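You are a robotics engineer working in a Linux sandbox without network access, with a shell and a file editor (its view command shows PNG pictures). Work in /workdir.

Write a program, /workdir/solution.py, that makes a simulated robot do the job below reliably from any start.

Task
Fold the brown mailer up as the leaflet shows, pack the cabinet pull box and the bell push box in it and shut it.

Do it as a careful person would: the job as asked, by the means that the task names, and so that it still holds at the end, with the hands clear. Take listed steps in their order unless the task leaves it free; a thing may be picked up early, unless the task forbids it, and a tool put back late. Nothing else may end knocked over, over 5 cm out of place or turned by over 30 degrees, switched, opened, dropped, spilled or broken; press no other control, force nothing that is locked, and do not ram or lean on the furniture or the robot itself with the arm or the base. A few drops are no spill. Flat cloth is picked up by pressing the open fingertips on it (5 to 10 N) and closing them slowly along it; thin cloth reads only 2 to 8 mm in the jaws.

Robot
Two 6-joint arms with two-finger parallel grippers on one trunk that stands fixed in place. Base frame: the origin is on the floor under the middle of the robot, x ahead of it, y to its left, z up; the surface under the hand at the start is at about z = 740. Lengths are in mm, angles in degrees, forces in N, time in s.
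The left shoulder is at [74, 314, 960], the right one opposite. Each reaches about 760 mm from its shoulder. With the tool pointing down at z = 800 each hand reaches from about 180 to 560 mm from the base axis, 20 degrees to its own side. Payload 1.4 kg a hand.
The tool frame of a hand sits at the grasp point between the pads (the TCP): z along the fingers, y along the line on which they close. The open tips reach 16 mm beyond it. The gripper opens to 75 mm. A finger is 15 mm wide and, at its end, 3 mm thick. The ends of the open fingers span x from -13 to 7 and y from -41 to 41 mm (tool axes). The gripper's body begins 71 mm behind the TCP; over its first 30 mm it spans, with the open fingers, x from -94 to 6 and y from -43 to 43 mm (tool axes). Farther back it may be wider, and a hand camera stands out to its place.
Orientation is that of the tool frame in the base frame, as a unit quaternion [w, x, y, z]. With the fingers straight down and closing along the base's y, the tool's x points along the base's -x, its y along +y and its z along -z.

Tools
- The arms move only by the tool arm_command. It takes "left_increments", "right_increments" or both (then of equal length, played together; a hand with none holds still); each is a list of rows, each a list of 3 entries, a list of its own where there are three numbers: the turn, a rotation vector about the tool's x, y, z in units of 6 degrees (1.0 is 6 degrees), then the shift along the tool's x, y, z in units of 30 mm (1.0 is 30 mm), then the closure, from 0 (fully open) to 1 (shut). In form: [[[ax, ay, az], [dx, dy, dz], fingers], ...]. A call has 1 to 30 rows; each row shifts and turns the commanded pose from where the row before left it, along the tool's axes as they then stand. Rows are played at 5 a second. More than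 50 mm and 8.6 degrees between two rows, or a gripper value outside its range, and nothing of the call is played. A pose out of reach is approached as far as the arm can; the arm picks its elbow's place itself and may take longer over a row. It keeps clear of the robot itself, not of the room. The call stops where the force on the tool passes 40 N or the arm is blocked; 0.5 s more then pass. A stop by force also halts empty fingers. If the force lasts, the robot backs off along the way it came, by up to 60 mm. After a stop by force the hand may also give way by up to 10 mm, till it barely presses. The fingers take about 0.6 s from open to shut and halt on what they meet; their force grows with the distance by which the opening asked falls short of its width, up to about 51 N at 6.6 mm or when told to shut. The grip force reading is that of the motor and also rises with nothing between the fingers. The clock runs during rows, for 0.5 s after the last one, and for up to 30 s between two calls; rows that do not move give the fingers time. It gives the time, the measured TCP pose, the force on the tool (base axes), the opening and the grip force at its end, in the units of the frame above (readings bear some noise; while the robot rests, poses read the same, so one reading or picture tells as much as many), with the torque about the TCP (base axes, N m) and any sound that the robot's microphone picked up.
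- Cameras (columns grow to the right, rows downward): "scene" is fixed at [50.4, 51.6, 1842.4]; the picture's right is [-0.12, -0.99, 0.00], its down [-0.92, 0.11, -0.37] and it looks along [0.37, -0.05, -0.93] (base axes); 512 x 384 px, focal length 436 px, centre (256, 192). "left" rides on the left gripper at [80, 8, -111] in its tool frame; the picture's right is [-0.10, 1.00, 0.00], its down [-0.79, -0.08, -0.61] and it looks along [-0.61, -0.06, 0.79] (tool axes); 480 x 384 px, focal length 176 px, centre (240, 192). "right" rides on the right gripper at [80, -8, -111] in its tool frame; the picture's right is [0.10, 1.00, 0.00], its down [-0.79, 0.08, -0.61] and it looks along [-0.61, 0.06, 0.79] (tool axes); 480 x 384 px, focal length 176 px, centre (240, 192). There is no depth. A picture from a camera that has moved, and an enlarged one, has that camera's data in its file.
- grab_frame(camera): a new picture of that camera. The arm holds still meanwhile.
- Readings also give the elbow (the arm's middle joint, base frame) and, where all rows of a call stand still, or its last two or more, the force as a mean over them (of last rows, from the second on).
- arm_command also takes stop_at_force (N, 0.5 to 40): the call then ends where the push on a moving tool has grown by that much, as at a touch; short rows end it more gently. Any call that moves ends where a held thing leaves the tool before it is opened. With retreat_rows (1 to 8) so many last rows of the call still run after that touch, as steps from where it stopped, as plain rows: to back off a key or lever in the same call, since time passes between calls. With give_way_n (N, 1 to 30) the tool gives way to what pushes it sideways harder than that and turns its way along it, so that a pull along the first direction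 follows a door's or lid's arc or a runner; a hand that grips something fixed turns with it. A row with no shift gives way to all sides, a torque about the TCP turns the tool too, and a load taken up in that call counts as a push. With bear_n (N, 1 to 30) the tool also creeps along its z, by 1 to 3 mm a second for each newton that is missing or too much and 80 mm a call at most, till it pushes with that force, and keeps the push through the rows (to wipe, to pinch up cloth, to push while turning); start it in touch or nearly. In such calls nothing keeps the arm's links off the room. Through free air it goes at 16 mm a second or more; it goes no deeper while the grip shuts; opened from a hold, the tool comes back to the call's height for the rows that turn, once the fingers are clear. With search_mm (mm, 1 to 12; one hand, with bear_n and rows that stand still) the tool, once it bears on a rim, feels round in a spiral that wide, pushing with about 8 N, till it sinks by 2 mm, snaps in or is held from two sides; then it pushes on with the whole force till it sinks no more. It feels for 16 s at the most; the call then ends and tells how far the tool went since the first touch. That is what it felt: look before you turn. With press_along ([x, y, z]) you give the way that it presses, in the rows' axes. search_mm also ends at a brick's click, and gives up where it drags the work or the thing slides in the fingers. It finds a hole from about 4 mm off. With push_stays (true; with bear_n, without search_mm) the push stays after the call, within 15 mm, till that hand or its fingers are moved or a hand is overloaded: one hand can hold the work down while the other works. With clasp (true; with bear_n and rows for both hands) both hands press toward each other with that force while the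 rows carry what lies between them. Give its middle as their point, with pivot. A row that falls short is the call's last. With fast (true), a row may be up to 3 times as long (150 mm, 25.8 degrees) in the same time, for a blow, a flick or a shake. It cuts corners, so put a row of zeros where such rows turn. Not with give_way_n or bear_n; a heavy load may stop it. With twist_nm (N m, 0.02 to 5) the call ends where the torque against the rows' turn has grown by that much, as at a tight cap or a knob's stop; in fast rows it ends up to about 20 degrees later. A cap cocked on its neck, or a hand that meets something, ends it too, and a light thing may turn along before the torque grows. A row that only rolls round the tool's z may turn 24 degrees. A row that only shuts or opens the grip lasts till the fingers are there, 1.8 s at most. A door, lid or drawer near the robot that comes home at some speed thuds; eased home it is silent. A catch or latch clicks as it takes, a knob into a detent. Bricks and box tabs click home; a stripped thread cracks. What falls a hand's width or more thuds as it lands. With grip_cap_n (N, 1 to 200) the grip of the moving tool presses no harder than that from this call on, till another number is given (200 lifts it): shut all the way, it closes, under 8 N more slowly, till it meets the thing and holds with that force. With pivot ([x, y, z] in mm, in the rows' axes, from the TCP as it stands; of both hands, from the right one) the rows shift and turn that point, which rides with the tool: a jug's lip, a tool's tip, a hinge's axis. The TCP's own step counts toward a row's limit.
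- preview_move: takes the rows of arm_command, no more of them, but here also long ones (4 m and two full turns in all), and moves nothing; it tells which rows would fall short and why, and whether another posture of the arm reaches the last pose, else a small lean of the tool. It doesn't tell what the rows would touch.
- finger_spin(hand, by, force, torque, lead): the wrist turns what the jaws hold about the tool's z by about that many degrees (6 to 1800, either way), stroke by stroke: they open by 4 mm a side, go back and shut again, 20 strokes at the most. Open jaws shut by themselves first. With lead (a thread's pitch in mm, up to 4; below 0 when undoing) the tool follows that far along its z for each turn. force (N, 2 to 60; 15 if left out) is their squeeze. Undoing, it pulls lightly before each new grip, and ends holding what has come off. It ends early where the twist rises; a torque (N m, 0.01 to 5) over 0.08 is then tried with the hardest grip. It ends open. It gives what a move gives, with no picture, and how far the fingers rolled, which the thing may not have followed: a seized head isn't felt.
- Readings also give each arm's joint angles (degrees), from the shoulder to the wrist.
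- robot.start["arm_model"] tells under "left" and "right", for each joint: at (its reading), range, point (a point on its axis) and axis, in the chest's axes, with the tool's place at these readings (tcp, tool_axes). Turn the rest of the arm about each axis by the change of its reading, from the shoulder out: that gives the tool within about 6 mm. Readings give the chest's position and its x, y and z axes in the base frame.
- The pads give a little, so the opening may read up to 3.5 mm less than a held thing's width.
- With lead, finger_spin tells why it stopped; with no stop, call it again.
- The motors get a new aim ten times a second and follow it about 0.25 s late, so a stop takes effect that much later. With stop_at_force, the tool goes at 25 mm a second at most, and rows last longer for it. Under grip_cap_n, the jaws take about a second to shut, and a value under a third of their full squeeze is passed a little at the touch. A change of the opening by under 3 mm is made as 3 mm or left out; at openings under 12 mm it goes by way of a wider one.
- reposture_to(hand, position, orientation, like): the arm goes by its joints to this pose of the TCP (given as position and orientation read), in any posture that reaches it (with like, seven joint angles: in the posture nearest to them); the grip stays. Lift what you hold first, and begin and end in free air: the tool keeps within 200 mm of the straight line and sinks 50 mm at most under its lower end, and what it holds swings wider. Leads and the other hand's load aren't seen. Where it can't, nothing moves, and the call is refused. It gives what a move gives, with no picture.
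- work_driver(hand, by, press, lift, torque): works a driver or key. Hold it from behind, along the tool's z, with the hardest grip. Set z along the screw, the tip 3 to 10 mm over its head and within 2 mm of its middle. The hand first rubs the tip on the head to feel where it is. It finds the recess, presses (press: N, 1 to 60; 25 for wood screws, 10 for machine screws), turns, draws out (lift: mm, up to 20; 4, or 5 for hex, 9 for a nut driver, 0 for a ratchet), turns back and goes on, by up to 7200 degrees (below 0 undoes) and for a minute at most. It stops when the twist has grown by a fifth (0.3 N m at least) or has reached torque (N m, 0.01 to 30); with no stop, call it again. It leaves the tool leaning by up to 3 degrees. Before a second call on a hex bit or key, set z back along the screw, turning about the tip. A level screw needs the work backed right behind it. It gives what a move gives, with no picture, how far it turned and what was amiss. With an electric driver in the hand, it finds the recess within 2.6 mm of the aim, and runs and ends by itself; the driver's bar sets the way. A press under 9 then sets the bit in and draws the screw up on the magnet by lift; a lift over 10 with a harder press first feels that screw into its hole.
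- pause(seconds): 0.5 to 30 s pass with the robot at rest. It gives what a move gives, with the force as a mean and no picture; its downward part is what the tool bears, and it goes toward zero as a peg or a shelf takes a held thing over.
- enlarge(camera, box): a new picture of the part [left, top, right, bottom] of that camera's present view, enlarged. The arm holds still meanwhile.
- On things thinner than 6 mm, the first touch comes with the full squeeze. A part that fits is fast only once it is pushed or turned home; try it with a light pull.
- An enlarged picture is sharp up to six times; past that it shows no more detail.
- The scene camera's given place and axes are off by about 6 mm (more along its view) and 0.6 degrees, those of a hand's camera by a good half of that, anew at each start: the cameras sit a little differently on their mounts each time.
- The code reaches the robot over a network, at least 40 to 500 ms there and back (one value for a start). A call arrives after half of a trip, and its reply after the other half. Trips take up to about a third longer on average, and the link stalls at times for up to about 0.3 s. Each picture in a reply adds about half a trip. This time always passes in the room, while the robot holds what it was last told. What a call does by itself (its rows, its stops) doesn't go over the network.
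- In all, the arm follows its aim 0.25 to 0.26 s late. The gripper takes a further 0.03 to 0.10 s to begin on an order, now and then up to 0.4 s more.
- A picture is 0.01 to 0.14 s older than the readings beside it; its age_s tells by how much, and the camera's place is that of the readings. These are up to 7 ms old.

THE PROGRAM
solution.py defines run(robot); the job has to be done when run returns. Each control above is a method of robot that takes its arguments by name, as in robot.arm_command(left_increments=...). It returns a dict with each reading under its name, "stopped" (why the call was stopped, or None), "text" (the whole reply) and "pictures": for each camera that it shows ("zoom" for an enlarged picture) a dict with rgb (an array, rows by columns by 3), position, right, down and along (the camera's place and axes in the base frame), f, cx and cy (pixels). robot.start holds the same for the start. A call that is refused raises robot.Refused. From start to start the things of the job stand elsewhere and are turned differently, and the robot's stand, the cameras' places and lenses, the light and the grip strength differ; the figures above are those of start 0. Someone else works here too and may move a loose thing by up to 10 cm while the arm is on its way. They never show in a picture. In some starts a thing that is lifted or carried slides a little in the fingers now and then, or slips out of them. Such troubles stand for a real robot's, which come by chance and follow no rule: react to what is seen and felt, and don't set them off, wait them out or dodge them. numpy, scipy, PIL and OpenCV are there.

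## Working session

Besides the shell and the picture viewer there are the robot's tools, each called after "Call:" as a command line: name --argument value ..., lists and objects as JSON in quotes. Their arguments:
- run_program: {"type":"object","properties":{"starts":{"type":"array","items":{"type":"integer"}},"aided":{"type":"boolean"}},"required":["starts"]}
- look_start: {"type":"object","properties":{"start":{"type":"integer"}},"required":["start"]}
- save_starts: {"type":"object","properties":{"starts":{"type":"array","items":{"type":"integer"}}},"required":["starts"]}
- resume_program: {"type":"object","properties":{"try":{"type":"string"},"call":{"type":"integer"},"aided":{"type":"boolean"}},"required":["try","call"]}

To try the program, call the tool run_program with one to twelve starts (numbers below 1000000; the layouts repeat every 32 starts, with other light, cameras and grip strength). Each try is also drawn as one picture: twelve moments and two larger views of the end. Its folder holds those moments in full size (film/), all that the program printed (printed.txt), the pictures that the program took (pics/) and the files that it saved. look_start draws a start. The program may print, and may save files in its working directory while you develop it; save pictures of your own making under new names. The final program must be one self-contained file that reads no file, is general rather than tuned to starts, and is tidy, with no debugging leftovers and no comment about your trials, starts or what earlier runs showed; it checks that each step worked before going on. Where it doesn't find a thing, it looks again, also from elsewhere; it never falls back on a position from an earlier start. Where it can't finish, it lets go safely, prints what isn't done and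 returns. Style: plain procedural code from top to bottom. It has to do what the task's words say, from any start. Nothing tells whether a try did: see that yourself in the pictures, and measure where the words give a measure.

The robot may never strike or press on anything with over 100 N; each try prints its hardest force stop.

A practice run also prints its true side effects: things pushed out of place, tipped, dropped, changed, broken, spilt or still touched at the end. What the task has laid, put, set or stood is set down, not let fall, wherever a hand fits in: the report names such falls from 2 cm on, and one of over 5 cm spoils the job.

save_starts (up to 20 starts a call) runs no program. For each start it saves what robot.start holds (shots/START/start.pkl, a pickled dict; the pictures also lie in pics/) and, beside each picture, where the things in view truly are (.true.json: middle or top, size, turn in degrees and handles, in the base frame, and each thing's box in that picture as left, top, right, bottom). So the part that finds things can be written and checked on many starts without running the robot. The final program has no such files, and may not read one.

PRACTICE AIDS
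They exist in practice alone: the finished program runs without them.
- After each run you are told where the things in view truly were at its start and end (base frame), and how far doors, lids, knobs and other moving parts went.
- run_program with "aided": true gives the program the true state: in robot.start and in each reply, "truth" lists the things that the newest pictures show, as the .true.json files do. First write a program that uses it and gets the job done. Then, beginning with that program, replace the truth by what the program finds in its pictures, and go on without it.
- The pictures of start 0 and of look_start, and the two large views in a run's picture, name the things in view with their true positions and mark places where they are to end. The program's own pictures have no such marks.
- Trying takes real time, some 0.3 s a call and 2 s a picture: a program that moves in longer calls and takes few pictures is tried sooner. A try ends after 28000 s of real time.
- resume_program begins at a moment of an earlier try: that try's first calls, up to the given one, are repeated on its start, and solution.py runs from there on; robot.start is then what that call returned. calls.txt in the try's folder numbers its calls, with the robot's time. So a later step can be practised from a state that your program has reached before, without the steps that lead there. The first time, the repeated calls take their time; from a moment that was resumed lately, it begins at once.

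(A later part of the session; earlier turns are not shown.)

Call:
run_program --starts '[40,62,51,63,44,37,56,49]' --aided true

```text
start 40: the program ran to its end; ended at 1469 s after 818 calls; force stops 0; side effects: none; picture: runs/057_start40/film.png
truly, at the start (base frame, mm): brown mailer middle [364.0, 196.0, 741.0], turned -88.0 degrees; cabinet pull box middle [446.0, 479.0, 750.0], turned -66.0 degrees; brown mailer inside top [368.0, 196.0, 743.0], turned -88.0 degrees; bell push box middle [307.0, -234.0, 750.0], turned -23.0 degrees; brown mailer left inner wall middle [357.0, 401.0, 741.0], turned to 0.0 degrees (shut 90.0, open 0.0); leaflet middle [609.0, -249.0, 873.0], turned -106.0 degrees; brown mailer left wall top middle [358.0, 365.0, 741.0], turned to 0.0 degrees (shut 90.0, open 0.0); brown mailer left front ear middle [266.0, 315.0, 741.0], turned to -0.0 degrees (shut 90.0, open 0.0); brown mailer left outer wall middle [360.0, 328.0, 741.0], turned to 0.0 degrees (shut 90.0, open 0.0); brown mailer right inner wall middle [372.0, -9.0, 741.0], turned to 0.0 degrees (shut 90.0, open 0.0); brown mailer left back ear middle [454.0, 322.0, 741.0], turned to 0.0 degrees (shut 90.0, open 0.0); brown mailer right wall top middle [371.0, 27.0, 741.0], turned to 0.0 degrees (shut 90.0, open 0.0)
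truly, at the end (base frame, mm): brown mailer middle [426.0, 24.0, 741.0], turned -110.0 degrees; cabinet pull box middle [401.0, 579.0, 750.0], turned 178.0 degrees; brown mailer inside top [430.0, 23.0, 743.0], turned -110.0 degrees; bell push box middle [333.0, -437.0, 750.0], turned -2.0 degrees; brown mailer right lid wing middle [484.0, -115.0, 862.0], turned to -17.0 degrees (shut 90.0, open 0.0); brown mailer right inner wall middle [388.0, -79.0, 807.0], turned to 77.1 degrees (shut 90.0, open 0.0); brown mailer tuck flap middle [538.0, -17.0, 950.0], turned to 0.1 degrees (shut 90.0, open 0.0); brown mailer right wall top middle [377.0, -109.0, 796.0], turned to 38.9 degrees (shut 90.0, open 0.0); brown mailer lid middle [516.0, -8.0, 864.0], turned to -0.5 degrees (shut 90.0, open 0.0); brown mailer right front ear middle [362.0, -49.0, 775.0], turned to 98.1 degrees (shut 90.0, open 0.0); brown mailer right back ear middle [435.0, -77.0, 780.0], turned to 96.0 degrees (shut 90.0, open 0.0); brown mailer right outer wall middle [385.0, -88.0, 767.0], turned to 49.2 degrees (shut 90.0, open 0.0); brown mailer left front ear middle [424.0, 122.0, 775.0], turned to 98.1 degrees (shut 90.0, open 0.0); brown mailer left lid wing middle [556.0, 96.0, 864.0], turned to -3.5 degrees (shut 90.0, open 0.0); brown mailer left inner wall middle [493.0, 206.0, 790.0], turned to 0.7 degrees (shut 90.0, open 0.0); brown mailer left wall top middle [482.0, 176.0, 773.0], turned to 0.6 degrees (shut 90.0, open 0.0)
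truly, parts that move: brown mailer left inner wall turns from 90 (shut) to 0 (open) degrees: 0 at the start, 0 to 8.8 on the way, 0.7 at the end; brown mailer left wall top turns from 90 (shut) to 0 (open) degrees: 0 at the start, 0 to 9.7 on the way, 0.6 at the end; brown mailer left front ear turns from 90 (shut) to 0 (open) degrees: -0 at the start, -77.9 to 172 on the way, 98.1 at the end; brown mailer left outer wall turns from 90 (shut) to 0 (open) degrees: 0 at the start, 0 to 71 on the way, 26.5 at the end; brown mailer right inner wall turns from 90 (shut) to 0 (open) degrees: 0 at the start, -0.1 to 130.6 on the way, 77.1 at the end; brown mailer left back ear turns from 90 (shut) to 0 (open) degrees: 0 at the start, -8.6 to 172 on the way, 90.5 at the end; brown mailer right wall top turns from 90 (shut) to 0 (open) degrees: 0 at the start, -10.2 to 99.2 on the way, 38.9 at the end; brown mailer front wall turns from 90 (shut) to 0 (open) degrees: 0 at the start, -0.2 to 161 on the way, 88.3 at the end
raise the front wall: the edge of the front was missed
raise the back wall: stopped in row 7 (right hand): the arm was blocked (hand on something outside); the commanded pose is now the measured one
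roll the right side in: the right side won't close
roll the right side in: the right side won't close
roll the right side in: the right side won't close
roll the right side in: the right side won't close
roll the right side in: stopped in row 4 (right hand): the arm was blocked; the commanded pose is now the measured one
roll the right side in: the right side won't close
roll the right side in: the right side won't close
UNFINISHED roll the right side in

start 62: the program ran to its end; ended at 1335 s after 662 calls; force stops 1, the hardest at 40 N; side effects: none; picture: runs/057_start62/film.png
truly, at the start (base frame, mm): brown mailer middle [391.0, 297.0, 741.0], turned -161.0 degrees; cabinet pull box middle [277.0, 515.0, 750.0], turned -12.0 degrees; brown mailer inside top [393.0, 293.0, 743.0], turned -161.0 degrees; bell push box middle [386.0, -259.0, 750.0], turned 37.0 degrees; brown mailer right front ear middle [245.0, 346.0, 741.0], turned to -0.0 degrees (shut 90.0, open 0.0); brown mailer right outer wall middle [267.0, 254.0, 741.0], turned to 0.0 degrees (shut 90.0, open 0.0); brown mailer front wall middle [361.0, 387.0, 741.0], turned to 0.0 degrees (shut 90.0, open 0.0); brown mailer right wall top middle [232.0, 242.0, 741.0], turned to 0.0 degrees (shut 90.0, open 0.0); brown mailer right inner wall middle [197.0, 231.0, 741.0], turned to 0.0 degrees (shut 90.0, open 0.0); brown mailer right back ear middle [306.0, 169.0, 741.0], turned to 0.0 degrees (shut 90.0, open 0.0); brown mailer back wall middle [422.0, 207.0, 741.0], turned to -0.0 degrees (shut 90.0, open 0.0); brown mailer left front ear middle [477.0, 425.0, 741.0], turned to -0.0 degrees (shut 90.0, open 0.0); brown mailer left outer wall middle [516.0, 340.0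, 741.0], turned to 0.0 degrees (shut 90.0, open 0.0); brown mailer right lid wing middle [347.0, 82.0, 741.0], turned to 0.0 degrees (shut 90.0, open 0.0); brown mailer left wall top middle [551.0, 352.0, 741.0], turned to 0.0 degrees (shut 90.0, open 0.0); brown mailer left back ear middle [538.0, 248.0, 741.0], turned to 0.0 degrees (shut 90.0, open 0.0)
truly, at the end (base frame, mm): brown mailer middle [354.0, 77.0, 741.0], turned -108.0 degrees; cabinet pull box middle [377.0, 535.0, 750.0], turned 0.0 degrees; brown mailer inside top [358.0, 76.0, 743.0], turned -108.0 degrees; bell push box middle [329.0, -429.0, 750.0], turned -1.0 degrees; brown mailer tuck flap middle [467.0, 40.0, 950.0], turned to 0.8 degrees (shut 90.0, open 0.0); brown mailer right lid wing middle [435.0, -52.0, 858.0], turned to -66.1 degrees (shut 90.0, open 0.0); brown mailer right inner wall middle [296.0, -98.0, 804.0], turned to 0.6 degrees (shut 90.0, open 0.0); brown mailer lid middle [445.0, 47.0, 864.0], turned to 1.0 degrees (shut 90.0, open 0.0); brown mailer right wall top middle [305.0, -71.0, 782.0], turned to 0.2 degrees (shut 90.0, open 0.0); brown mailer left lid wing middle [481.0, 153.0, 864.0], turned to -2.8 degrees (shut 90.0, open 0.0); brown mailer front wall middle [294.0, 97.0, 775.0], turned to 86.7 degrees (shut 90.0, open 0.0); brown mailer right back ear middle [365.0, -32.0, 780.0], turned to 79.2 degrees (shut 90.0, open 0.0); brown mailer right front ear middle [291.0, 3.0, 775.0], turned to 100.5 degrees (shut 90.0, open 0.0); brown mailer left front ear middle [349.0, 176.0, 775.0], turned to 95.8 degrees (shut 90.0, open 0.0); brown mailer right outer wall middle [314.0, -42.0, 761.0], turned to 35.4 degrees (shut 90.0, open 0.0); brown mailer left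 back ear middle [425.0, 151.0, 780.0], turned to 95.4 degrees (shut 90.0, open 0.0)
truly, parts that move: brown mailer right front ear turns from 90 (shut) to 0 (open) degrees: -0 at the start, -78.6 to 172 on the way, 100.5 at the end; brown mailer right outer wall turns from 90 (shut) to 0 (open) degrees: 0 at the start, 0 to 90.9 on the way, 35.4 at the end; brown mailer front wall turns from 90 (shut) to 0 (open) degrees: 0 at the start, 0 to 161.2 on the way, 86.7 at the end; brown mailer right wall top turns from 90 (shut) to 0 (open) degrees: 0 at the start, 0 to 8.7 on the way, 0.2 at the end; brown mailer right inner wall turns from 90 (shut) to 0 (open) degrees: 0 at the start, 0 to 7.5 on the way, 0.6 at the end; brown mailer right back ear turns from 90 (shut) to 0 (open) degrees: 0 at the start, -1 to 170.1 on the way, 79.2 at the end; brown mailer back wall turns from 90 (shut) to 0 (open) degrees: -0 at the start, -0.1 to 139.7 on the way, 88 at the end; brown mailer left front ear turns from 90 (shut) to 0 (open) degrees: -0 at the start, -78.6 to 172 on the way, 95.8 at the end
raise the front wall: stopped in row 1 (left hand): the force on the tool passed its limit at 40 N (the readings are from after the stop); the commanded pose is now the measured one
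roll the right side in: the right side won't close
roll the right side in: the right side won't close
roll the right side in: the right side won't close
roll the right side in: the right side won't close
UNFINISHED the mailer can't be made out

start 51: the program ran to its end; ended at 194 s after 75 calls; force stops 0; side effects: none; picture: runs/057_start51/film.png
truly, at the start (base frame, mm): brown mailer middle [317.0, -51.0, 741.0], turned 28.0 degrees; cabinet pull box middle [490.0, 279.0, 750.0], turned 149.0 degrees; brown mailer inside top [315.0, -48.0, 743.0], turned 28.0 degrees; bell push box middle [450.0, -348.0, 750.0], turned 76.0 degrees; brown mailer right lid wing middle [327.0, 168.0, 741.0], turned to 0.0 degrees (shut 90.0, open 0.0); brown mailer right back ear middle [381.0, 89.0, 741.0], turned to 0.0 degrees (shut 90.0, open 0.0); brown mailer back wall middle [273.0, 33.0, 741.0], turned to -0.0 degrees (shut 90.0, open 0.0); brown mailer lid middle [229.0, 115.0, 741.0], turned to -0.0 degrees (shut 90.0, open 0.0); brown mailer right outer wall middle [434.0, 10.0, 741.0], turned to 0.0 degrees (shut 90.0, open 0.0); brown mailer tuck flap middle [187.0, 194.0, 741.0], turned to -0.0 degrees (shut 90.0, open 0.0); brown mailer right wall top middle [466.0, 28.0, 741.0], turned to 0.0 degrees (shut 90.0, open 0.0); brown mailer right inner wall middle [498.0, 45.0, 741.0], turned to 0.0 degrees (shut 90.0, open 0.0); brown mailer left lid wing middle [130.0, 63.0, 741.0], turned to 0.0 degrees (shut 90.0, open 0.0); brown mailer left back ear middle [165.0, -26.0, 741.0], turned to 0.0 degrees (shut 90.0, open 0.0); brown mailer right front ear middle [469.0, -77.0, 741.0], turned to -0.0 degrees (shut 90.0, open 0.0);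 brown mailer front wall middle [362.0, -135.0, 741.0], turned to 0.0 degrees (shut 90.0, open 0.0)
truly, at the end (base frame, mm): brown mailer middle [317.0, -51.0, 741.0], turned 28.0 degrees; cabinet pull box middle [490.0, 279.0, 750.0], turned 149.0 degrees; brown mailer inside top [315.0, -48.0, 743.0], turned 28.0 degrees; bell push box middle [450.0, -348.0, 750.0], turned 76.0 degrees; brown mailer right outer wall middle [434.0, 10.0, 741.0], turned to 0.0 degrees (shut 90.0, open 0.0); brown mailer right wall top middle [466.0, 28.0, 741.0], turned to 0.0 degrees (shut 90.0, open 0.0); brown mailer right front ear middle [469.0, -77.0, 741.0], turned to -0.0 degrees (shut 90.0, open 0.0); brown mailer right inner wall middle [498.0, 45.0, 741.0], turned to 0.0 degrees (shut 90.0, open 0.0); brown mailer right back ear middle [381.0, 89.0, 741.0], turned to 0.0 degrees (shut 90.0, open 0.0); brown mailer front wall middle [362.0, -135.0, 741.0], turned to 0.0 degrees (shut 90.0, open 0.0); brown mailer back wall middle [273.0, 33.0, 741.0], turned to -0.0 degrees (shut 90.0, open 0.0); brown mailer right lid wing middle [327.0, 168.0, 741.0], turned to 0.0 degrees (shut 90.0, open 0.0); brown mailer lid middle [229.0, 115.0, 741.0], turned to -0.0 degrees (shut 90.0, open 0.0); brown mailer left outer wall middle [201.0, -113.0, 741.0], turned to -0.0 degrees (shut 90.0, open 0.0); brown mailer left front ear middle [253.0, -192.0, 741.0], turned to -0.0 degrees (shut 90.0, open 0.0); brown mailer left back ear middle [165.0, -26.0, 741.0], turned to 0.0 degrees (shut 90.0, open 0.0)
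truly, parts that move: brown mailer right lid wing turns from 90 (shut) to 0 (open) degrees: 0 at the start, 0 to 0 on the way, 0 at the end; brown mailer right back ear turns from 90 (shut) to 0 (open) degrees: 0 at the start, 0 to 0 on the way, 0 at the end; brown mailer back wall turns from 90 (shut) to 0 (open) degrees: -0 at the start, -0 to -0 on the way, -0 at the end; brown mailer lid turns from 90 (shut) to 0 (open) degrees: -0 at the start, -0 to -0 on the way, -0 at the end; brown mailer right outer wall turns from 90 (shut) to 0 (open) degrees: 0 at the start, 0 to 0 on the way, 0 at the end; brown mailer tuck flap turns from 90 (shut) to 0 (open) degrees: -0 at the start, -0 to -0 on the way, -0 at the end; brown mailer right wall top turns from 90 (shut) to 0 (open) degrees: 0 at the start, 0 to 0 on the way, 0 at the end; brown mailer right inner wall turns from 90 (shut) to 0 (open) degrees: 0 at the start, 0 to 0 on the way, 0 at the end
UNFINISHED the flat mailer can't be made out

start 63: the program ran to its end; ended at 1134 s after 625 calls; force stops 0; side effects: none; picture: runs/057_start63/film.png
truly, at the start (base frame, mm): brown mailer middle [382.0, 57.0, 741.0], turned -92.0 degrees; cabinet pull box middle [458.0, 506.0, 750.0], turned -18.0 degrees; brown mailer inside top [386.0, 57.0, 743.0], turned -92.0 degrees; bell push box middle [420.0, -311.0, 750.0], turned 102.0 degrees; brown mailer left front ear middle [292.0, 182.0, 741.0], turned to -0.0 degrees (shut 90.0, open 0.0); brown mailer left wall top middle [387.0, 226.0, 741.0], turned to 0.0 degrees (shut 90.0, open 0.0); brown mailer left inner wall middle [388.0, 262.0, 741.0], turned to 0.0 degrees (shut 90.0, open 0.0); brown mailer left outer wall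 middle [386.0, 189.0, 741.0], turned to 0.0 degrees (shut 90.0, open 0.0); brown mailer left back ear middle [479.0, 177.0, 741.0], turned to 0.0 degrees (shut 90.0, open 0.0); brown mailer front wall middle [287.0, 60.0, 741.0], turned to 0.0 degrees (shut 90.0, open 0.0); leaflet middle [645.0, -328.0, 873.0], turned -77.0 degrees; brown mailer back wall middle [477.0, 54.0, 741.0], turned to -0.0 degrees (shut 90.0, open 0.0); brown mailer left lid wing middle [574.0, 163.0, 741.0], turned to 0.0 degrees (shut 90.0, open 0.0); brown mailer right inner wall middle [375.0, -148.0, 741.0], turned to 0.0 degrees (shut 90.0, open 0.0); brown mailer right front ear middle [284.0, -63.0, 741.0], turned to -0.0 degrees (shut 90.0, open 0.0); brown mailer lid middle [570.0, 51.0, 741.0], turned to -0.0 degrees (shut 90.0, open 0.0)
truly, at the end (base frame, mm): brown mailer middle [438.0, 171.0, 741.0], turned -120.0 degrees; cabinet pull box middle [374.0, 521.0, 750.0], turned 0.0 degrees; brown mailer inside top [442.0, 169.0, 743.0], turned -120.0 degrees; bell push box middle [338.0, -425.0, 750.0], turned 0.0 degrees; brown mailer right lid wing middle [468.0, 25.0, 864.0], turned to 1.4 degrees (shut 90.0, open 0.0); brown mailer right inner wall middle [354.0, 24.0, 821.0], turned to 1.4 degrees (shut 90.0, open 0.0); brown mailer tuck flap middle [546.0, 109.0, 949.0], turned to 0.3 degrees (shut 90.0, open 0.0); brown mailer right wall top middle [365.0, 44.0, 793.0], turned to 1.3 degrees (shut 90.0, open 0.0); brown mailer lid middle [524.0, 122.0, 863.0], turned to 0.5 degrees (shut 90.0, open 0.0); brown mailer right back ear middle [432.0, 69.0, 780.0], turned to 97.1 degrees (shut 90.0, open 0.0); brown mailer right outer wall middle [378.0, 66.0, 766.0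], turned to 47.2 degrees (shut 90.0, open 0.0); brown mailer left front ear middle [453.0, 269.0, 775.0], turned to 95.5 degrees (shut 90.0, open 0.0); brown mailer right front ear middle [362.0, 111.0, 775.0], turned to 100.3 degrees (shut 90.0, open 0.0); brown mailer front wall middle [384.0, 203.0, 775.0], turned to 87.0 degrees (shut 90.0, open 0.0); brown mailer left lid wing middle [581.0, 218.0, 863.0], turned to -4.0 degrees (shut 90.0, open 0.0); brown mailer left inner wall middle [534.0, 337.0, 794.0], turned to 1.0 degrees (shut 90.0, open 0.0)
truly, parts that move: brown mailer left front ear turns from 90 (shut) to 0 (open) degrees: -0 at the start, -78.3 to 167.4 on the way, 95.5 at the end; brown mailer left wall top turns from 90 (shut) to 0 (open) degrees: 0 at the start, 0 to 8.8 on the way, 0.9 at the end; brown mailer left inner wall turns from 90 (shut) to 0 (open) degrees: 0 at the start, 0 to 8 on the way, 1 at the end; brown mailer left outer wall turns from 90 (shut) to 0 (open) degrees: 0 at the start, 0 to 70.9 on the way, 28.9 at the end; brown mailer left back ear turns from 90 (shut) to 0 (open) degrees: 0 at the start, -8.5 to 172 on the way, 98.5 at the end; brown mailer front wall turns from 90 (shut) to 0 (open) degrees: 0 at the start, 0 to 161.2 on the way, 87 at the end; brown mailer back wall turns from 90 (shut) to 0 (open) degrees: -0 at the start, -0 to 140.2 on the way, 72.8 at the end; brown mailer left lid wing turns from 90 (shut) to 0 (open) degrees: 0 at the start, -33.2 to 46.8 on the way, -4 at the end
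roll the right side in: the right side won't close
roll the right side in: the front wall was missed
roll the right side in: the front wall was missed
roll the right side in: the front wall was missed
roll the right side in: the front wall was missed
roll the right side in: the front wall was missed
roll the right side in: the front wall was missed
UNFINISHED roll the right side in

start 44: the program ran to its end; ended at 1412 s after 791 calls; force stops 0; side effects: none; picture: runs/057_start44/film.png
truly, at the start (base frame, mm): brown mailer middle [552.0, 121.0, 741.0], turned 91.0 degrees; cabinet pull box middle [443.0, 459.0, 750.0], turned 90.0 degrees; brown mailer inside top [548.0, 121.0, 743.0], turned 91.0 degrees; bell push box middle [337.0, -103.0, 750.0], turned -112.0 degrees; brown mailer left lid wing middle [364.0, 6.0, 741.0], turned to 0.0 degrees (shut 90.0, open 0.0); brown mailer tuck flap middle [274.0, 117.0, 741.0], turned to -0.0 degrees (shut 90.0, open 0.0); brown mailer lid middle [363.0, 118.0, 741.0], turned to -0.0 degrees (shut 90.0, open 0.0); brown mailer left back ear middle [460.0, -3.0, 741.0], turned to 0.0 degrees (shut 90.0, open 0.0); brown mailer back wall middle [457.0, 120.0, 741.0], turned to -0.0 degrees (shut 90.0, open 0.0); brown mailer right lid wing middle [361.0, 230.0, 741.0], turned to 0.0 degrees (shut 90.0, open 0.0); brown mailer left outer wall middle [554.0, -11.0, 741.0], turned to 0.0 degrees (shut 90.0, open 0.0); brown mailer left wall top middle [554.0, -48.0, 741.0], turned to 0.0 degrees (shut 90.0, open 0.0); brown mailer left inner wall middle [555.0, -84.0, 741.0], turned to 0.0 degrees (shut 90.0, open 0.0); brown mailer right back ear middle [456.0, 242.0, 741.0], turned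 to 0.0 degrees (shut 90.0, open 0.0); brown mailer left front ear middle [647.0, 0.0, 741.0], turned to -0.0 degrees (shut 90.0, open 0.0); brown mailer right outer wall middle [550.0, 253.0, 741.0], turned to 0.0 degrees (shut 90.0, open 0.0)
truly, at the end (base frame, mm): brown mailer middle [554.0, -10.0, 741.0], turned -95.0 degrees; cabinet pull box middle [588.0, -18.0, 753.0], turned -96.0 degrees; brown mailer inside top [558.0, -10.0, 743.0], turned -95.0 degrees; bell push box middle [531.0, -14.0, 753.0], turned -96.0 degrees; brown mailer right lid wing middle [601.0, -125.0, 869.0], turned to 16.7 degrees (shut 90.0, open 0.0); brown mailer right wall top middle [546.0, -105.0, 809.0], turned to 85.6 degrees (shut 90.0, open 0.0); brown mailer left wall top middle [563.0, 85.0, 809.0], turned to 90.3 degrees (shut 90.0, open 0.0); brown mailer tuck flap middle [622.0, -16.0, 958.0], turned to 0.1 degrees (shut 90.0, open 0.0); brown mailer left lid wing middle [630.0, 96.0, 869.0], turned to -3.7 degrees (shut 90.0, open 0.0); brown mailer right outer wall middle [545.0, -108.0, 775.0], turned to 89.6 degrees (shut 90.0, open 0.0); brown mailer right inner wall middle [546.0, -101.0, 776.0], turned to 93.7 degrees (shut 90.0, open 0.0); brown mailer left outer wall middle [563.0, 88.0, 775.0], turned to 89.6 degrees (shut 90.0, open 0.0); brown mailer left inner wall middle [563.0, 81.0, 775.0], turned to 89.1 degrees (shut 90.0, open 0.0); brown mailer front wall middle [493.0, -4.0, 775.0], turned to 89.4 degrees (shut 90.0, open 0.0); brown mailer lid middle [618.0, -16.0, 868.0], turned to -3.4 degrees (shut 90.0, open 0.0); brown mailer back wall middle [615.0, -15.0, 775.0], turned to 90.5 degrees (shut 90.0, open 0.0)
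truly, parts that move: brown mailer left lid wing turns from 90 (shut) to 0 (open) degrees: 0 at the start, -33.4 to 48.5 on the way, -3.7 at the end; brown mailer tuck flap turns from 90 (shut) to 0 (open) degrees: -0 at the start, -0 to 0.1 on the way, 0.1 at the end; brown mailer lid turns from 90 (shut) to 0 (open) degrees: -0 at the start, -4.2 to 9.1 on the way, -3.4 at the end; brown mailer left back ear turns from 90 (shut) to 0 (open) degrees: 0 at the start, -6.8 to 172 on the way, 89.6 at the end; brown mailer back wall turns from 90 (shut) to 0 (open) degrees: -0 at the start, -0 to 139.4 on the way, 90.5 at the end; brown mailer right lid wing turns from 90 (shut) to 0 (open) degrees: 0 at the start, -10 to 16.8 on the way, 16.7 at the end; brown mailer left outer wall turns from 90 (shut) to 0 (open) degrees: 0 at the start, 0 to 90.4 on the way, 89.6 at the end; brown mailer left wall top turns from 90 (shut) to 0 (open) degrees: 0 at the start, -0.1 to 98.6 on the way, 90.3 at the end
UNFINISHED make room for the flap

start 37: the program ran to its end; ended at 901 s after 504 calls; force stops 0; side effects: none; picture: runs/057_start37/film.png
truly, at the start (base frame, mm): brown mailer middle [477.0, 99.0, 741.0], turned 164.0 degrees; cabinet pull box middle [671.0, 368.0, 750.0], turned 0.0 degrees; brown mailer inside top [476.0, 96.0, 743.0], turned 164.0 degrees; bell push box middle [343.0, -254.0, 750.0], turned 126.0 degrees; brown mailer right lid wing middle [317.0, -51.0, 741.0], turned to 0.0 degrees (shut 90.0, open 0.0); brown mailer lid middle [425.0, -82.0, 741.0], turned to -0.0 degrees (shut 90.0, open 0.0); brown mailer tuck flap middle [400.0, -168.0, 741.0], turned to -0.0 degrees (shut 90.0, open 0.0); brown mailer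 right back ear middle [334.0, 43.0, 741.0], turned to 0.0 degrees (shut 90.0, open 0.0); brown mailer back wall middle [451.0, 8.0, 741.0], turned to -0.0 degrees (shut 90.0, open 0.0); brown mailer left lid wing middle [533.0, -113.0, 741.0], turned to 0.0 degrees (shut 90.0, open 0.0); brown mailer right outer wall middle [350.0, 136.0, 741.0], turned to 0.0 degrees (shut 90.0, open 0.0); brown mailer right wall top middle [315.0, 146.0, 741.0], turned to 0.0 degrees (shut 90.0, open 0.0); brown mailer right inner wall middle [280.0, 156.0, 741.0], turned to 0.0 degrees (shut 90.0, open 0.0); brown mailer left back ear middle [569.0, -24.0, 741.0], turned to 0.0 degrees (shut 90.0, open 0.0); brown mailer right front ear middle [385.0, 223.0, 741.0], turned to -0.0 degrees (shut 90.0, open 0.0); brown mailer left outer wall middle [604.0, 63.0, 741.0], turned to 0.0 degrees (shut 90.0, open 0.0)
truly, at the end (base frame, mm): brown mailer middle [415.0, 143.0, 741.0], turned -109.0 degrees; cabinet pull box middle [382.0, 508.0, 750.0], turned -1.0 degrees; brown mailer inside top [418.0, 141.0, 743.0], turned -109.0 degrees; brown mailer right inner wall middle [360.0, -18.0, 821.0], turned to 1.4 degrees (shut 90.0, open 0.0); brown mailer tuck flap middle [535.0, 102.0, 948.0], turned to 0.2 degrees (shut 90.0, open 0.0); brown mailer right front ear middle [352.0, 67.0, 775.0], turned to 97.1 degrees (shut 90.0, open 0.0); brown mailer front wall middle [355.0, 163.0, 775.0], turned to 87.6 degrees (shut 90.0, open 0.0); brown mailer right lid wing middle [479.0, 3.0, 861.0], turned to -12.3 degrees (shut 90.0, open 0.0); brown mailer lid middle [509.0, 111.0, 862.0], turned to 0.6 degrees (shut 90.0, open 0.0); brown mailer right outer wall middle [376.0, 28.0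, 766.0], turned to 47.4 degrees (shut 90.0, open 0.0); brown mailer right back ear middle [427.0, 39.0, 781.0], turned to 92.4 degrees (shut 90.0, open 0.0); brown mailer left front ear middle [410.0, 240.0, 775.0], turned to 97.6 degrees (shut 90.0, open 0.0); brown mailer back wall middle [483.0, 120.0, 774.0], turned to 72.0 degrees (shut 90.0, open 0.0); brown mailer left lid wing middle [547.0, 216.0, 863.0], turned to -3.6 degrees (shut 90.0, open 0.0); brown mailer left back ear middle [487.0, 215.0, 781.0], turned to 96.3 degrees (shut 90.0, open 0.0); brown mailer left outer wall middle [455.0, 263.0, 758.0], turned to 29.8 degrees (shut 90.0, open 0.0)
truly, parts that move: brown mailer right lid wing turns from 90 (shut) to 0 (open) degrees: 0 at the start, -12.3 to 0.1 on the way, -12.3 at the end; brown mailer lid turns from 90 (shut) to 0 (open) degrees: -0 at the start, -0.9 to 8.7 on the way, 0.6 at the end; brown mailer tuck flap turns from 90 (shut) to 0 (open) degrees: -0 at the start, -0 to 0.3 on the way, 0.2 at the end; brown mailer right back ear turns from 90 (shut) to 0 (open) degrees: 0 at the start, -1.2 to 167.4 on the way, 92.4 at the end; brown mailer back wall turns from 90 (shut) to 0 (open) degrees: -0 at the start, -0.1 to 140.1 on the way, 72 at the end; brown mailer left lid wing turns from 90 (shut) to 0 (open) degrees: 0 at the start, -33.4 to 47.9 on the way, -3.6 at the end; brown mailer right outer wall turns from 90 (shut) to 0 (open) degrees: 0 at the start, 0 to 90.4 on the way, 47.4 at the end; brown mailer right wall top turns from 90 (shut) to 0 (open) degrees: 0 at the start, 0 to 8.9 on the way, 1.3 at the end
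roll the right side in: the right side won't close
UNFINISHED the mailer can't be made out

start 56: the program ran to its end; ended at 1764 s after 857 calls; force stops 0; side effects: none; picture: runs/057_start56/film.png
truly, at the start (base frame, mm): brown mailer middle [335.0, -30.0, 741.0], turned -83.0 degrees; cabinet pull box middle [525.0, 218.0, 750.0], turned -19.0 degrees; brown mailer inside top [339.0, -29.0, 743.0], turned -83.0 degrees; bell push box middle [513.0, -238.0, 750.0], turned 66.0 degrees; brown mailer right wall top middle [356.0, -197.0, 741.0], turned to 0.0 degrees (shut 90.0, open 0.0); brown mailer right outer wall middle [352.0, -161.0, 741.0], turned to 0.0 degrees (shut 90.0, open 0.0); brown mailer right inner wall middle [361.0, -233.0, 741.0], turned to 0.0 degrees (shut 90.0, open 0.0); brown mailer right front ear middle [258.0, -163.0, 741.0], turned to -0.0 degrees (shut 90.0, open 0.0); brown mailer right back ear middle [443.0, -140.0, 741.0], turned to 0.0 degrees (shut 90.0, open 0.0); brown mailer front wall middle [241.0, -41.0, 741.0], turned to 0.0 degrees (shut 90.0, open 0.0); brown mailer back wall middle [430.0, -18.0, 741.0], turned to -0.0 degrees (shut 90.0, open 0.0); brown mailer right lid wing middle [537.0, -118.0, 741.0], turned to 0.0 degrees (shut 90.0, open 0.0); brown mailer lid middle [522.0, -6.0, 741.0], turned to -0.0 degrees (shut 90.0, open 0.0); brown mailer left outer wall middle [319.0, 101.0, 741.0], turned to 0.0 degrees (shut 90.0, open 0.0); brown mailer left front ear middle [227.0, 80.0, 741.0], turned to -0.0 degrees (shut 90.0, open 0.0); brown mailer left back ear middle [413.0, 103.0, 741.0], turned to 0.0 degrees (shut 90.0, open 0.0)
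truly, at the end (base frame, mm): brown mailer middle [441.0, 16.0, 741.0], turned -89.0 degrees; cabinet pull box middle [384.0, 525.0, 750.0], turned 1.0 degrees; brown mailer inside top [445.0, 16.0, 743.0], turned -89.0 degrees; bell push box middle [359.0, -425.0, 750.0], turned 0.0 degrees; brown mailer left lid wing middle [507.0, 129.0, 869.0], turned to -4.6 degrees (shut 90.0, open 0.0); brown mailer tuck flap middle [510.0, 17.0, 958.0], turned to 0.6 degrees (shut 90.0, open 0.0); brown mailer right wall top middle [443.0, -80.0, 809.0], turned to 88.3 degrees (shut 90.0, open 0.0); brown mailer right lid wing middle [533.0, -79.0, 868.0], turned to -68.4 degrees (shut 90.0, open 0.0); brown mailer left inner wall middle [437.0, 208.0, 791.0], turned to 0.8 degrees (shut 90.0, open 0.0); brown mailer right front ear middle [408.0, -80.0, 775.0], turned to 89.5 degrees (shut 90.0, open 0.0); brown mailer lid middle [507.0, 17.0, 868.0], turned to 0.1 degrees (shut 90.0, open 0.0); brown mailer left front ear middle [404.0, 108.0, 775.0], turned to 94.4 degrees (shut 90.0, open 0.0); brown mailer left wall top middle [438.0, 177.0, 774.0], turned to 0.7 degrees (shut 90.0, open 0.0); brown mailer right outer wall middle [443.0, -83.0, 775.0], turned to 89.6 degrees (shut 90.0, open 0.0); brown mailer right inner wall middle [443.0, -76.0, 776.0], turned to 91.1 degrees (shut 90.0, open 0.0); brown mailer left outer wall middle [439.0, 144.0, 757.0], turned to 27.2 degrees (shut 90.0, open 0.0)
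truly, parts that move: brown mailer right wall top turns from 90 (shut) to 0 (open) degrees: 0 at the start, 0 to 96.7 on the way, 88.3 at the end; brown mailer right outer wall turns from 90 (shut) to 0 (open) degrees: 0 at the start, 0 to 91 on the way, 89.6 at the end; brown mailer right inner wall turns from 90 (shut) to 0 (open) degrees: 0 at the start, 0 to 99.5 on the way, 91.1 at the end; brown mailer right front ear turns from 90 (shut) to 0 (open) degrees: -0 at the start, -31.1 to 169.3 on the way, 89.5 at the end; brown mailer right back ear turns from 90 (shut) to 0 (open) degrees: 0 at the start, -1.2 to 171.6 on the way, 89.5 at the end; brown mailer front wall turns from 90 (shut) to 0 (open) degrees: 0 at the start, -0.2 to 147.9 on the way, 87.9 at the end; brown mailer back wall turns from 90 (shut) to 0 (open) degrees: -0 at the start, -0.1 to 140.7 on the way, 88 at the end; brown mailer right lid wing turns from 90 (shut) to 0 (open) degrees: 0 at the start, -116.9 to 0 on the way, -68.4 at the end
raise the front wall: the edge of the front was missed
raise the back wall: stopped in row 4 (right hand): the arm was blocked (hand on something outside); the commanded pose is now the measured one
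roll the right side in: the right side won't close
roll the right side in: the right side won't close
roll the right side in: the right side won't close
roll the right side in: the right side won't close
roll the right side in: the right side won't close
roll the right side in: the right side won't close
UNFINISHED roll the right side in

start 49: the program ran to its end; ended at 1344 s after 723 calls; force stops 0; side effects: none; picture: runs/057_start49/film.png
truly, at the start (base frame, mm): brown mailer middle [384.0, -94.0, 741.0], turned 102.0 degrees; cabinet pull box middle [329.0, 207.0, 750.0], turned 31.0 degrees; brown mailer inside top [381.0, -95.0, 743.0], turned 102.0 degrees; bell push box middle [370.0, -428.0, 750.0], turned -163.0 degrees; brown mailer right back ear middle [268.0, 7.0, 741.0], turned to 0.0 degrees (shut 90.0, open 0.0); brown mailer right wall top middle [351.0, 72.0, 741.0], turned to 0.0 degrees (shut 90.0, open 0.0); brown mailer right outer wall middle [358.0, 35.0, 741.0], turned to 0.0 degrees (shut 90.0, open 0.0); brown mailer right inner wall middle [343.0, 107.0, 741.0], turned to 0.0 degrees (shut 90.0, open 0.0); brown mailer right lid wing middle [177.0, -22.0, 741.0], turned to 0.0 degrees (shut 90.0, open 0.0); brown mailer left back ear middle [317.0, -233.0, 741.0], turned to 0.0 degrees (shut 90.0, open 0.0); brown mailer back wall middle [291.0, -113.0, 741.0], turned to -0.0 degrees (shut 90.0, open 0.0); brown mailer left lid wing middle [222.0, -242.0, 741.0], turned to 0.0 degrees (shut 90.0, open 0.0); brown mailer right front ear middle [452.0, 45.0, 741.0], turned to -0.0 degrees (shut 90.0, open 0.0); brown mailer left outer wall middle [411.0, -223.0, 741.0], turned to 0.0 degrees (shut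 90.0, open 0.0); brown mailer left wall top middle [418.0, -259.0, 741.0], turned to 0.0 degrees (shut 90.0, open 0.0); brown mailer lid middle [200.0, -132.0, 741.0], turned to -0.0 degrees (shut 90.0, open 0.0)
truly, at the end (base frame, mm): brown mailer middle [561.0, 23.0, 741.0], turned -89.0 degrees; cabinet pull box middle [595.0, 15.0, 753.0], turned -90.0 degrees; brown mailer inside top [565.0, 23.0, 743.0], turned -89.0 degrees; bell push box middle [530.0, 15.0, 753.0], turned -91.0 degrees; brown mailer right wall top middle [564.0, -72.0, 809.0], turned to 89.9 degrees (shut 90.0, open 0.0); brown mailer right lid wing middle [626.0, -87.0, 869.0], turned to -0.9 degrees (shut 90.0, open 0.0); brown mailer left lid wing middle [621.0, 136.0, 869.0], turned to -3.6 degrees (shut 90.0, open 0.0); brown mailer left wall top middle [559.0, 118.0, 809.0], turned to 87.6 degrees (shut 90.0, open 0.0); brown mailer tuck flap middle [622.0, 24.0, 958.0], turned to 0.1 degrees (shut 90.0, open 0.0); brown mailer right front ear middle [529.0, -73.0, 774.0], turned to 89.5 degrees (shut 90.0, open 0.0); brown mailer right outer wall middle [564.0, -76.0, 775.0], turned to 89.6 degrees (shut 90.0, open 0.0); brown mailer left outer wall middle [559.0, 121.0, 775.0], turned to 89.6 degrees (shut 90.0, open 0.0); brown mailer left inner wall middle [559.0, 114.0, 776.0], turned to 91.8 degrees (shut 90.0, open 0.0); brown mailer front wall middle [499.0, 21.0, 775.0], turned to 89.3 degrees (shut 90.0, open 0.0); brown mailer lid middle [623.0, 24.0, 868.0], turned to -0.0 degrees (shut 90.0, open 0.0); brown mailer back wall middle [623.0, 24.0, 775.0], turned to 90.1 degrees (shut 90.0, open 0.0)
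truly, parts that move: brown mailer right back ear turns from 90 (shut) to 0 (open) degrees: 0 at the start, -1.2 to 172 on the way, 89.6 at the end; brown mailer right wall top turns from 90 (shut) to 0 (open) degrees: 0 at the start, 0 to 97.5 on the way, 89.9 at the end; brown mailer right outer wall turns from 90 (shut) to 0 (open) degrees: 0 at the start, 0 to 90.7 on the way, 89.6 at the end; brown mailer right inner wall turns from 90 (shut) to 0 (open) degrees: 0 at the start, 0 to 99.3 on the way, 89.5 at the end; brown mailer right lid wing turns from 90 (shut) to 0 (open) degrees: 0 at the start, -8.3 to 0 on the way, -0.9 at the end; brown mailer left back ear turns from 90 (shut) to 0 (open) degrees: 0 at the start, -7.2 to 172 on the way, 89.6 at the end; brown mailer back wall turns from 90 (shut) to 0 (open) degrees: -0 at the start, -0 to 139.6 on the way, 90.1 at the end; brown mailer left lid wing turns from 90 (shut) to 0 (open) degrees: 0 at the start, -33.1 to 47.8 on the way, -3.6 at the end
UNFINISHED make room for the flap
```

```bash
cd /workdir
for s in 63 37 62; do echo "== $s"; sed -n '/roll the right side in/,$p' runs/057_start$s/trace.txt | grep -v "head pan" | cut -c1-150 | head -22; done
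```

```text
== 63
[roll the right side in @467 t=855 cpu=42]
   glance right 168 285 [5.3 0.1]
    . pinch r tip=55,-67,42 err=-0,-0,0 F=-3,-2,-1 g=3 422,12,742,-90,0 back=66 front=83.6 LBE=98 LFE=96 LO=31 RBE=97 RFE=101 RO=31
    . lean r tip=58,-61,42 err=3,3,-0 F=-3,-4,11 g=3 426,53,742,-107,0 back=64 front=86.8 LBE=98 LFE=96 LO=31 RBE=97 RFE=101 RO=30
look #86 0.71 435,52,-107 back=65 front=87.6 LBE=100 LFE=95 LO=30 LW=-5 RBE=97 RFE=101 RO=31
    . pinch l tip=-90,39,43 err=-2,-1,-0 F=2,-2,-0 g=2 426,53,742,-106,0 back=64 front=87.0 LBE=100 LFE=96 LO=31 LW=-4 RBE=97 RFE=101
    . upright l tip=-95,19,27 err=0,-6,-4 F=4,-1,4 g=2 424,53,742,-106,0 back=87.9 front=87.0 LFE=96 LO=31 LW=-4 RBE=97 RFE=101
    . roll [37.  2.  2.] r tip=192,-20,82 err=-2,2,10 F=-0,-2,-5 g=31 424,53,742,-106,0 back=87.9 front=87.0 LFE=96 LO=31 LW=-4 RFE=101 RO=44
    . roll [62.  4.  3.] r tip=149,-20,115 err=-2,2,9 F=-1,-2,-3 g=49 423,53,742,-107,0 back=87.9 LFE=96 LO=31 LW=-4 RFE=101 RI=4 RO=66 RT=4
    . roll [80.  5.  4.] r tip=112,-22,119 err=-2,-0,7 F=-4,-4,2 g=65 421,56,742,-108,0 LFE=96 LO=31 LW=-4 RBE=97 RFE=101 RI=4 RO=80 RT=5
    . roll [90. 14.  9.] r tip=84,-25,109 err=-1,-3,-0 F=-2,-3,3 g=70 415,63,742,-113,0 back=87.9 LBE=96 LFE=96 LO=31 RBE=97 RFE=101 RI=5 RT=6
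    . roll [90. 42.  8.] r tip=74,-22,92 err=7,-0,-7 F=-5,-6,4 g=73 413,75,742,-116,0 back=87.9 LBE=100 LFE=96 LO=31 LW=-4 RBE=97 RFE=101 RI=8 RT=11 R
    . roll [90. 72.  8.] r tip=71,-20,63 err=17,2,-15 F=-6,-9,6 g=73 417,87,742,-116,0 back=87.9 LBE=103 LFE=96 LO=31 LW=-4 RBE=98 RFE=100 RW=-7
    . roll [89. 97. 14.] r tip=97,-18,28 err=43,4,-27 F=-5,-9,3 g=57 420,90,742,-115,0 back=87.8 LBE=102 LFE=96 LO=31 LW=-4 RBE=97 RFE=100 RO=69
    . roll [88. 98. 38.] r tip=116,-22,14 err=56,0,-24 F=-6,-12,4 g=45 421,95,742,-115,0 back=87.8 LBE=104 LFE=96 LO=30 LW=-4 RBE=97 RFE=100 RO=68
    . roll [87. 97. 56.] r tip=129,-21,14 err=59,1,-14 F=-7,-16,4 g=33 422,102,742,-115,0 back=87.8 front=87.0 LBE=105 LFE=96 LO=30 LW=-4 RBE=97 RO=68
    . roll [87. 95. 68.] r tip=131,-23,19 err=54,-1,-7 F=-9,-17,3 g=26 426,115,742,-114,0 back=87.8 front=87.0 LBE=108 LFE=96 LO=30 LW=-4 RBE=97 RO=68
    . squeeze r tip=140,-10,17 err=45,8,4 F=-2,-6,5 g=0 427,116,742,-114,0 back=87.8 front=87.0 LBE=108 LFE=96 LO=30 LW=-4 RBE=97 RO=68
   HITCH the right side won't close
look #89 -0.03 514,163,-139 back=88.9 front=29 LFE=30 LO=30 LW=107 RBE=58 RFE=30 RO=28 RT=30  ## TRUE 438,171,741,-120,0 d=68 front:87 RFE:100 RT:1 RB
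look #91 0.59 447,170,-120 back=73 front=88.1 LBE=100 LFE=97 LI=3 LO=29 RBE=99 RFE=101 RO=47
[roll the right side in @524 t=961 cpu=68]
== 37
[roll the right side in @467 t=817 cpu=35]
    . pinch l tip=-91,46,45 err=-1,1,-0 F=-1,1,4 g=2 425,0,742,-88,0 back=57 front=87.6 LBE=96 LFE=98 LO=32 LW=-4 RFE=97
    . upright l tip=-95,22,31 err=0,-2,-1 F=1,-1,8 g=2 425,0,743,-88,1 back=87.6 front=87.6 LFE=98 LO=32 LW=-4 RFE=97
    . roll [37.  2.  2.] r tip=192,-25,75 err=-1,-3,1 F=1,0,-3 g=31 425,0,743,-88,1 back=87.7 front=87.6 LFE=98 LO=32 LW=-4 RFE=97 RO=40
    . roll [62.  4.  3.] r tip=149,-24,106 err=-2,-2,0 F=3,-3,-3 g=49 425,0,744,-88,1 back=87.8 LFE=98 LO=32 LW=-4 RFE=97 RO=64 RT=3
    . roll [80.  5.  4.] r tip=112,-23,114 err=-2,-1,1 F=3,-2,-2 g=65 419,3,744,-91,1 LFE=98 LO=32 LW=-4 RFE=97 RI=4 RO=80 RT=4
    . roll [90. 14.  9.] r tip=80,-30,105 err=-5,-8,-5 F=1,-2,2 g=72 407,14,744,-99,1 back=88.0 LBE=99 LFE=98 LO=32 LW=-4 RFE=97 RI=4 RT=5
    . roll [90. 42.  8.] r tip=74,-25,88 err=8,-3,-11 F=-1,-6,4 g=72 405,24,742,-101,0 back=88.0 LBE=102 LFE=98 LO=32 LW=-4 RFE=97 RI=4 RT=6
    . roll [90. 72.  8.] r tip=69,-17,70 err=14,5,-9 F=-6,-11,6 g=72 407,33,742,-100,0 back=88.2 LBE=104 LFE=98 LO=32 LW=-4 RFE=97 RW=-4
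    . roll [89. 97. 14.] r tip=91,-10,38 err=37,12,-18 F=-1,-10,0 g=57 410,38,742,-99,0 back=88.3 LBE=104 LFE=98 LO=31 LW=-4 RFE=97 RO=72
    . roll [88. 98. 38.] r tip=108,-7,29 err=48,15,-9 F=-5,-14,6 g=45 410,43,742,-99,0 back=88.4 LBE=105 LFE=98 LO=31 LW=-4 RFE=97 RO=69
    . roll [87. 97. 56.] r tip=122,-9,26 err=53,13,-2 F=-5,-15,6 g=33 411,47,742,-100,0 back=88.5 LBE=106 LFE=98 LO=31 LW=-4 RFE=97 RO=69
    . roll [87. 95. 68.] r tip=125,-12,29 err=48,10,3 F=-6,-17,5 g=26 413,60,742,-100,0 back=88.7 front=87.6 LBE=109 LFE=98 LO=31 LW=-4 RO=66
    . squeeze r tip=127,9,25 err=32,27,12 F=3,-7,3 g=0 413,62,742,-99,0 back=88.8 front=87.6 LBE=110 LFE=98 LO=31 LW=-4 RO=70
   HITCH the right side won't close
look #90 0.00 471,150,-130 back=143.3 front=57 LBE=-19 LFE=91 LO=-11 LW=-40 lid=87 RBE=-39 RFE=31 RO=33  ## TRUE 415,143,741,-109,0 d=52 lid:1 front:8
look #92 0.03 451,158,-117 back=81.4 front=68 LBE=25 LFE=96 LO=21 LW=42 RBE=70 RFE=27 RO=37  ## TRUE 415,143,741,-109,0 d=33 LW:-4 RW:-12 front:88 RFE
look #94 -0.06 405,21,-93 back=126.4 front=92.8 LBE=-24 LFE=14 LO=41 LW=-9 RBE=83 RFE=175 RO=99 RT=98  ## TRUE 415,143,741,-109,0 d=130 RFE:97 RT:1 fr
UNFINISHED the mailer can't be made out
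== 62
[roll the right side in @462 t=889 cpu=33]
    . pinch l tip=-91,43,44 err=-0,-1,-1 F=1,1,-0 g=2 417,2,742,-89,0 back=59 front=86.2 LBE=96 LFE=98 LO=32 LW=-3 RBE=97 RFE=101
    . upright l tip=-97,21,27 err=-2,-4,-4 F=4,-2,4 g=2 418,2,742,-88,1 back=87.9 front=86.2 LFE=98 LO=32 LW=-3 RBE=97 RFE=101
    . roll [38.  2.  2.] r tip=191,-24,76 err=-2,-2,3 F=3,-2,-4 g=31 417,2,742,-88,0 back=88.0 front=86.2 LFE=98 LO=32 LW=-3 RFE=101 RO=42
    . roll [62.  4.  3.] r tip=149,-26,106 err=-2,-4,0 F=4,-3,-2 g=49 416,2,742,-88,0 back=88.0 LFE=98 LO=32 LW=-3 RFE=101 RI=3 RO=65 RT=3
    . roll [80.  5.  4.] r tip=113,-25,114 err=-1,-3,1 F=4,-2,-3 g=64 411,6,742,-91,0 LFE=98 LO=32 LW=-3 RBE=97 RFE=101 RI=4 RO=80 RT=4
    . roll [90. 14.  9.] r tip=82,-31,105 err=-3,-9,-5 F=0,-2,3 g=73 401,14,742,-98,1 back=88.1 LBE=99 LFE=98 LO=32 RBE=97 RFE=101 RI=4 RT=5
    . roll [90. 42.  8.] r tip=75,-28,85 err=8,-6,-13 F=-1,-6,4 g=73 396,24,742,-100,0 back=88.1 LBE=102 LFE=98 LO=32 LW=-3 RBE=97 RFE=101 RI=5 RT=7 R
    . roll [90. 72.  8.] r tip=71,-19,71 err=16,3,-7 F=-6,-9,7 g=73 398,32,741,-100,0 back=88.3 LBE=104 LFE=98 LO=32 LW=-3 RBE=97 RFE=101 RW=-5
    . roll [89. 97. 14.] r tip=91,-8,39 err=37,14,-16 F=-1,-10,2 g=57 400,37,742,-98,0 back=88.3 LBE=104 LFE=98 LO=32 LW=-3 RBE=97 RFE=101 RO=72
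    . roll [88. 98. 38.] r tip=109,-3,30 err=48,19,-7 F=-5,-12,7 g=45 401,41,742,-98,0 back=88.3 LBE=105 LFE=98 LO=32 LW=-3 RBE=97 RFE=101 RO=70
    . roll [87. 97. 56.] r tip=118,-9,24 err=48,13,-4 F=-6,-15,4 g=33 401,51,742,-99,0 back=88.4 front=86.4 LBE=107 LFE=98 LO=32 LW=-3 RBE=97 RO=68
    . roll [87. 95. 68.] r tip=122,-11,27 err=45,11,1 F=-6,-17,6 g=26 402,62,742,-99,0 back=88.7 front=86.4 LBE=110 LFE=98 LO=32 LW=-3 RBE=97 RO=67
    . squeeze r tip=105,-18,10 err=10,0,-3 F=4,1,-2 g=0 385,63,742,-110,0 back=88.3 front=86.4 LBE=117 LFE=98 LO=32 LW=-3 RBE=97 RI=3 RO=81 RT=3
   HITCH the right side won't close
look #86 -0.01 403,90,-124 back=80 front=57 LBE=30 LFE=95 LI=3 LO=93 LW=23 RBE=102 RFE=24 RO=51 RT=-3  ## TRUE 377,101,741,-116,0 d=25 RW:-48 front:86
look #88 0.63 383,104,-115 back=69 front=86.3 LBE=96 LFE=99 LI=3 LO=31 RBE=96 RFE=99 RO=47  ## TRUE 377,101,741,-116,0 d=1 RW:-48
[roll the right side in @500 t=968 cpu=59]
    . pinch l tip=-55,-64,42 err=-0,0,0 F=-4,1,0 g=3 378,102,742,-115,0 back=68 front=86.2 LBE=96 LFE=98 LO=31 LW=-3 RBE=97 RFE=101 RO=48
    . lean l tip=-61,-65,41 err=-6,-1,-1 F=-4,1,16 g=3 424,11,742,-90,0 back=64 front=86.5 LBE=96 LFE=98 LO=31 LW=-3 RBE=97 RFE=101 RO=47
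look #91 0.74 430,15,-90 back=64 front=87.0 LBE=97 LFE=97 LI=3 LO=30 LW=-3 RBE=96 RFE=99 RO=45  ## TRUE 424,11,741,-90,0 d=1 RW:-48
    . pinch l tip=-89,41,43 err=1,1,-0 F=-4,2,0 g=2 426,10,742,-89,0 back=64 front=86.7 LBE=96 LFE=98 LO=31 LW=-3 RBE=97 RFE=101
```

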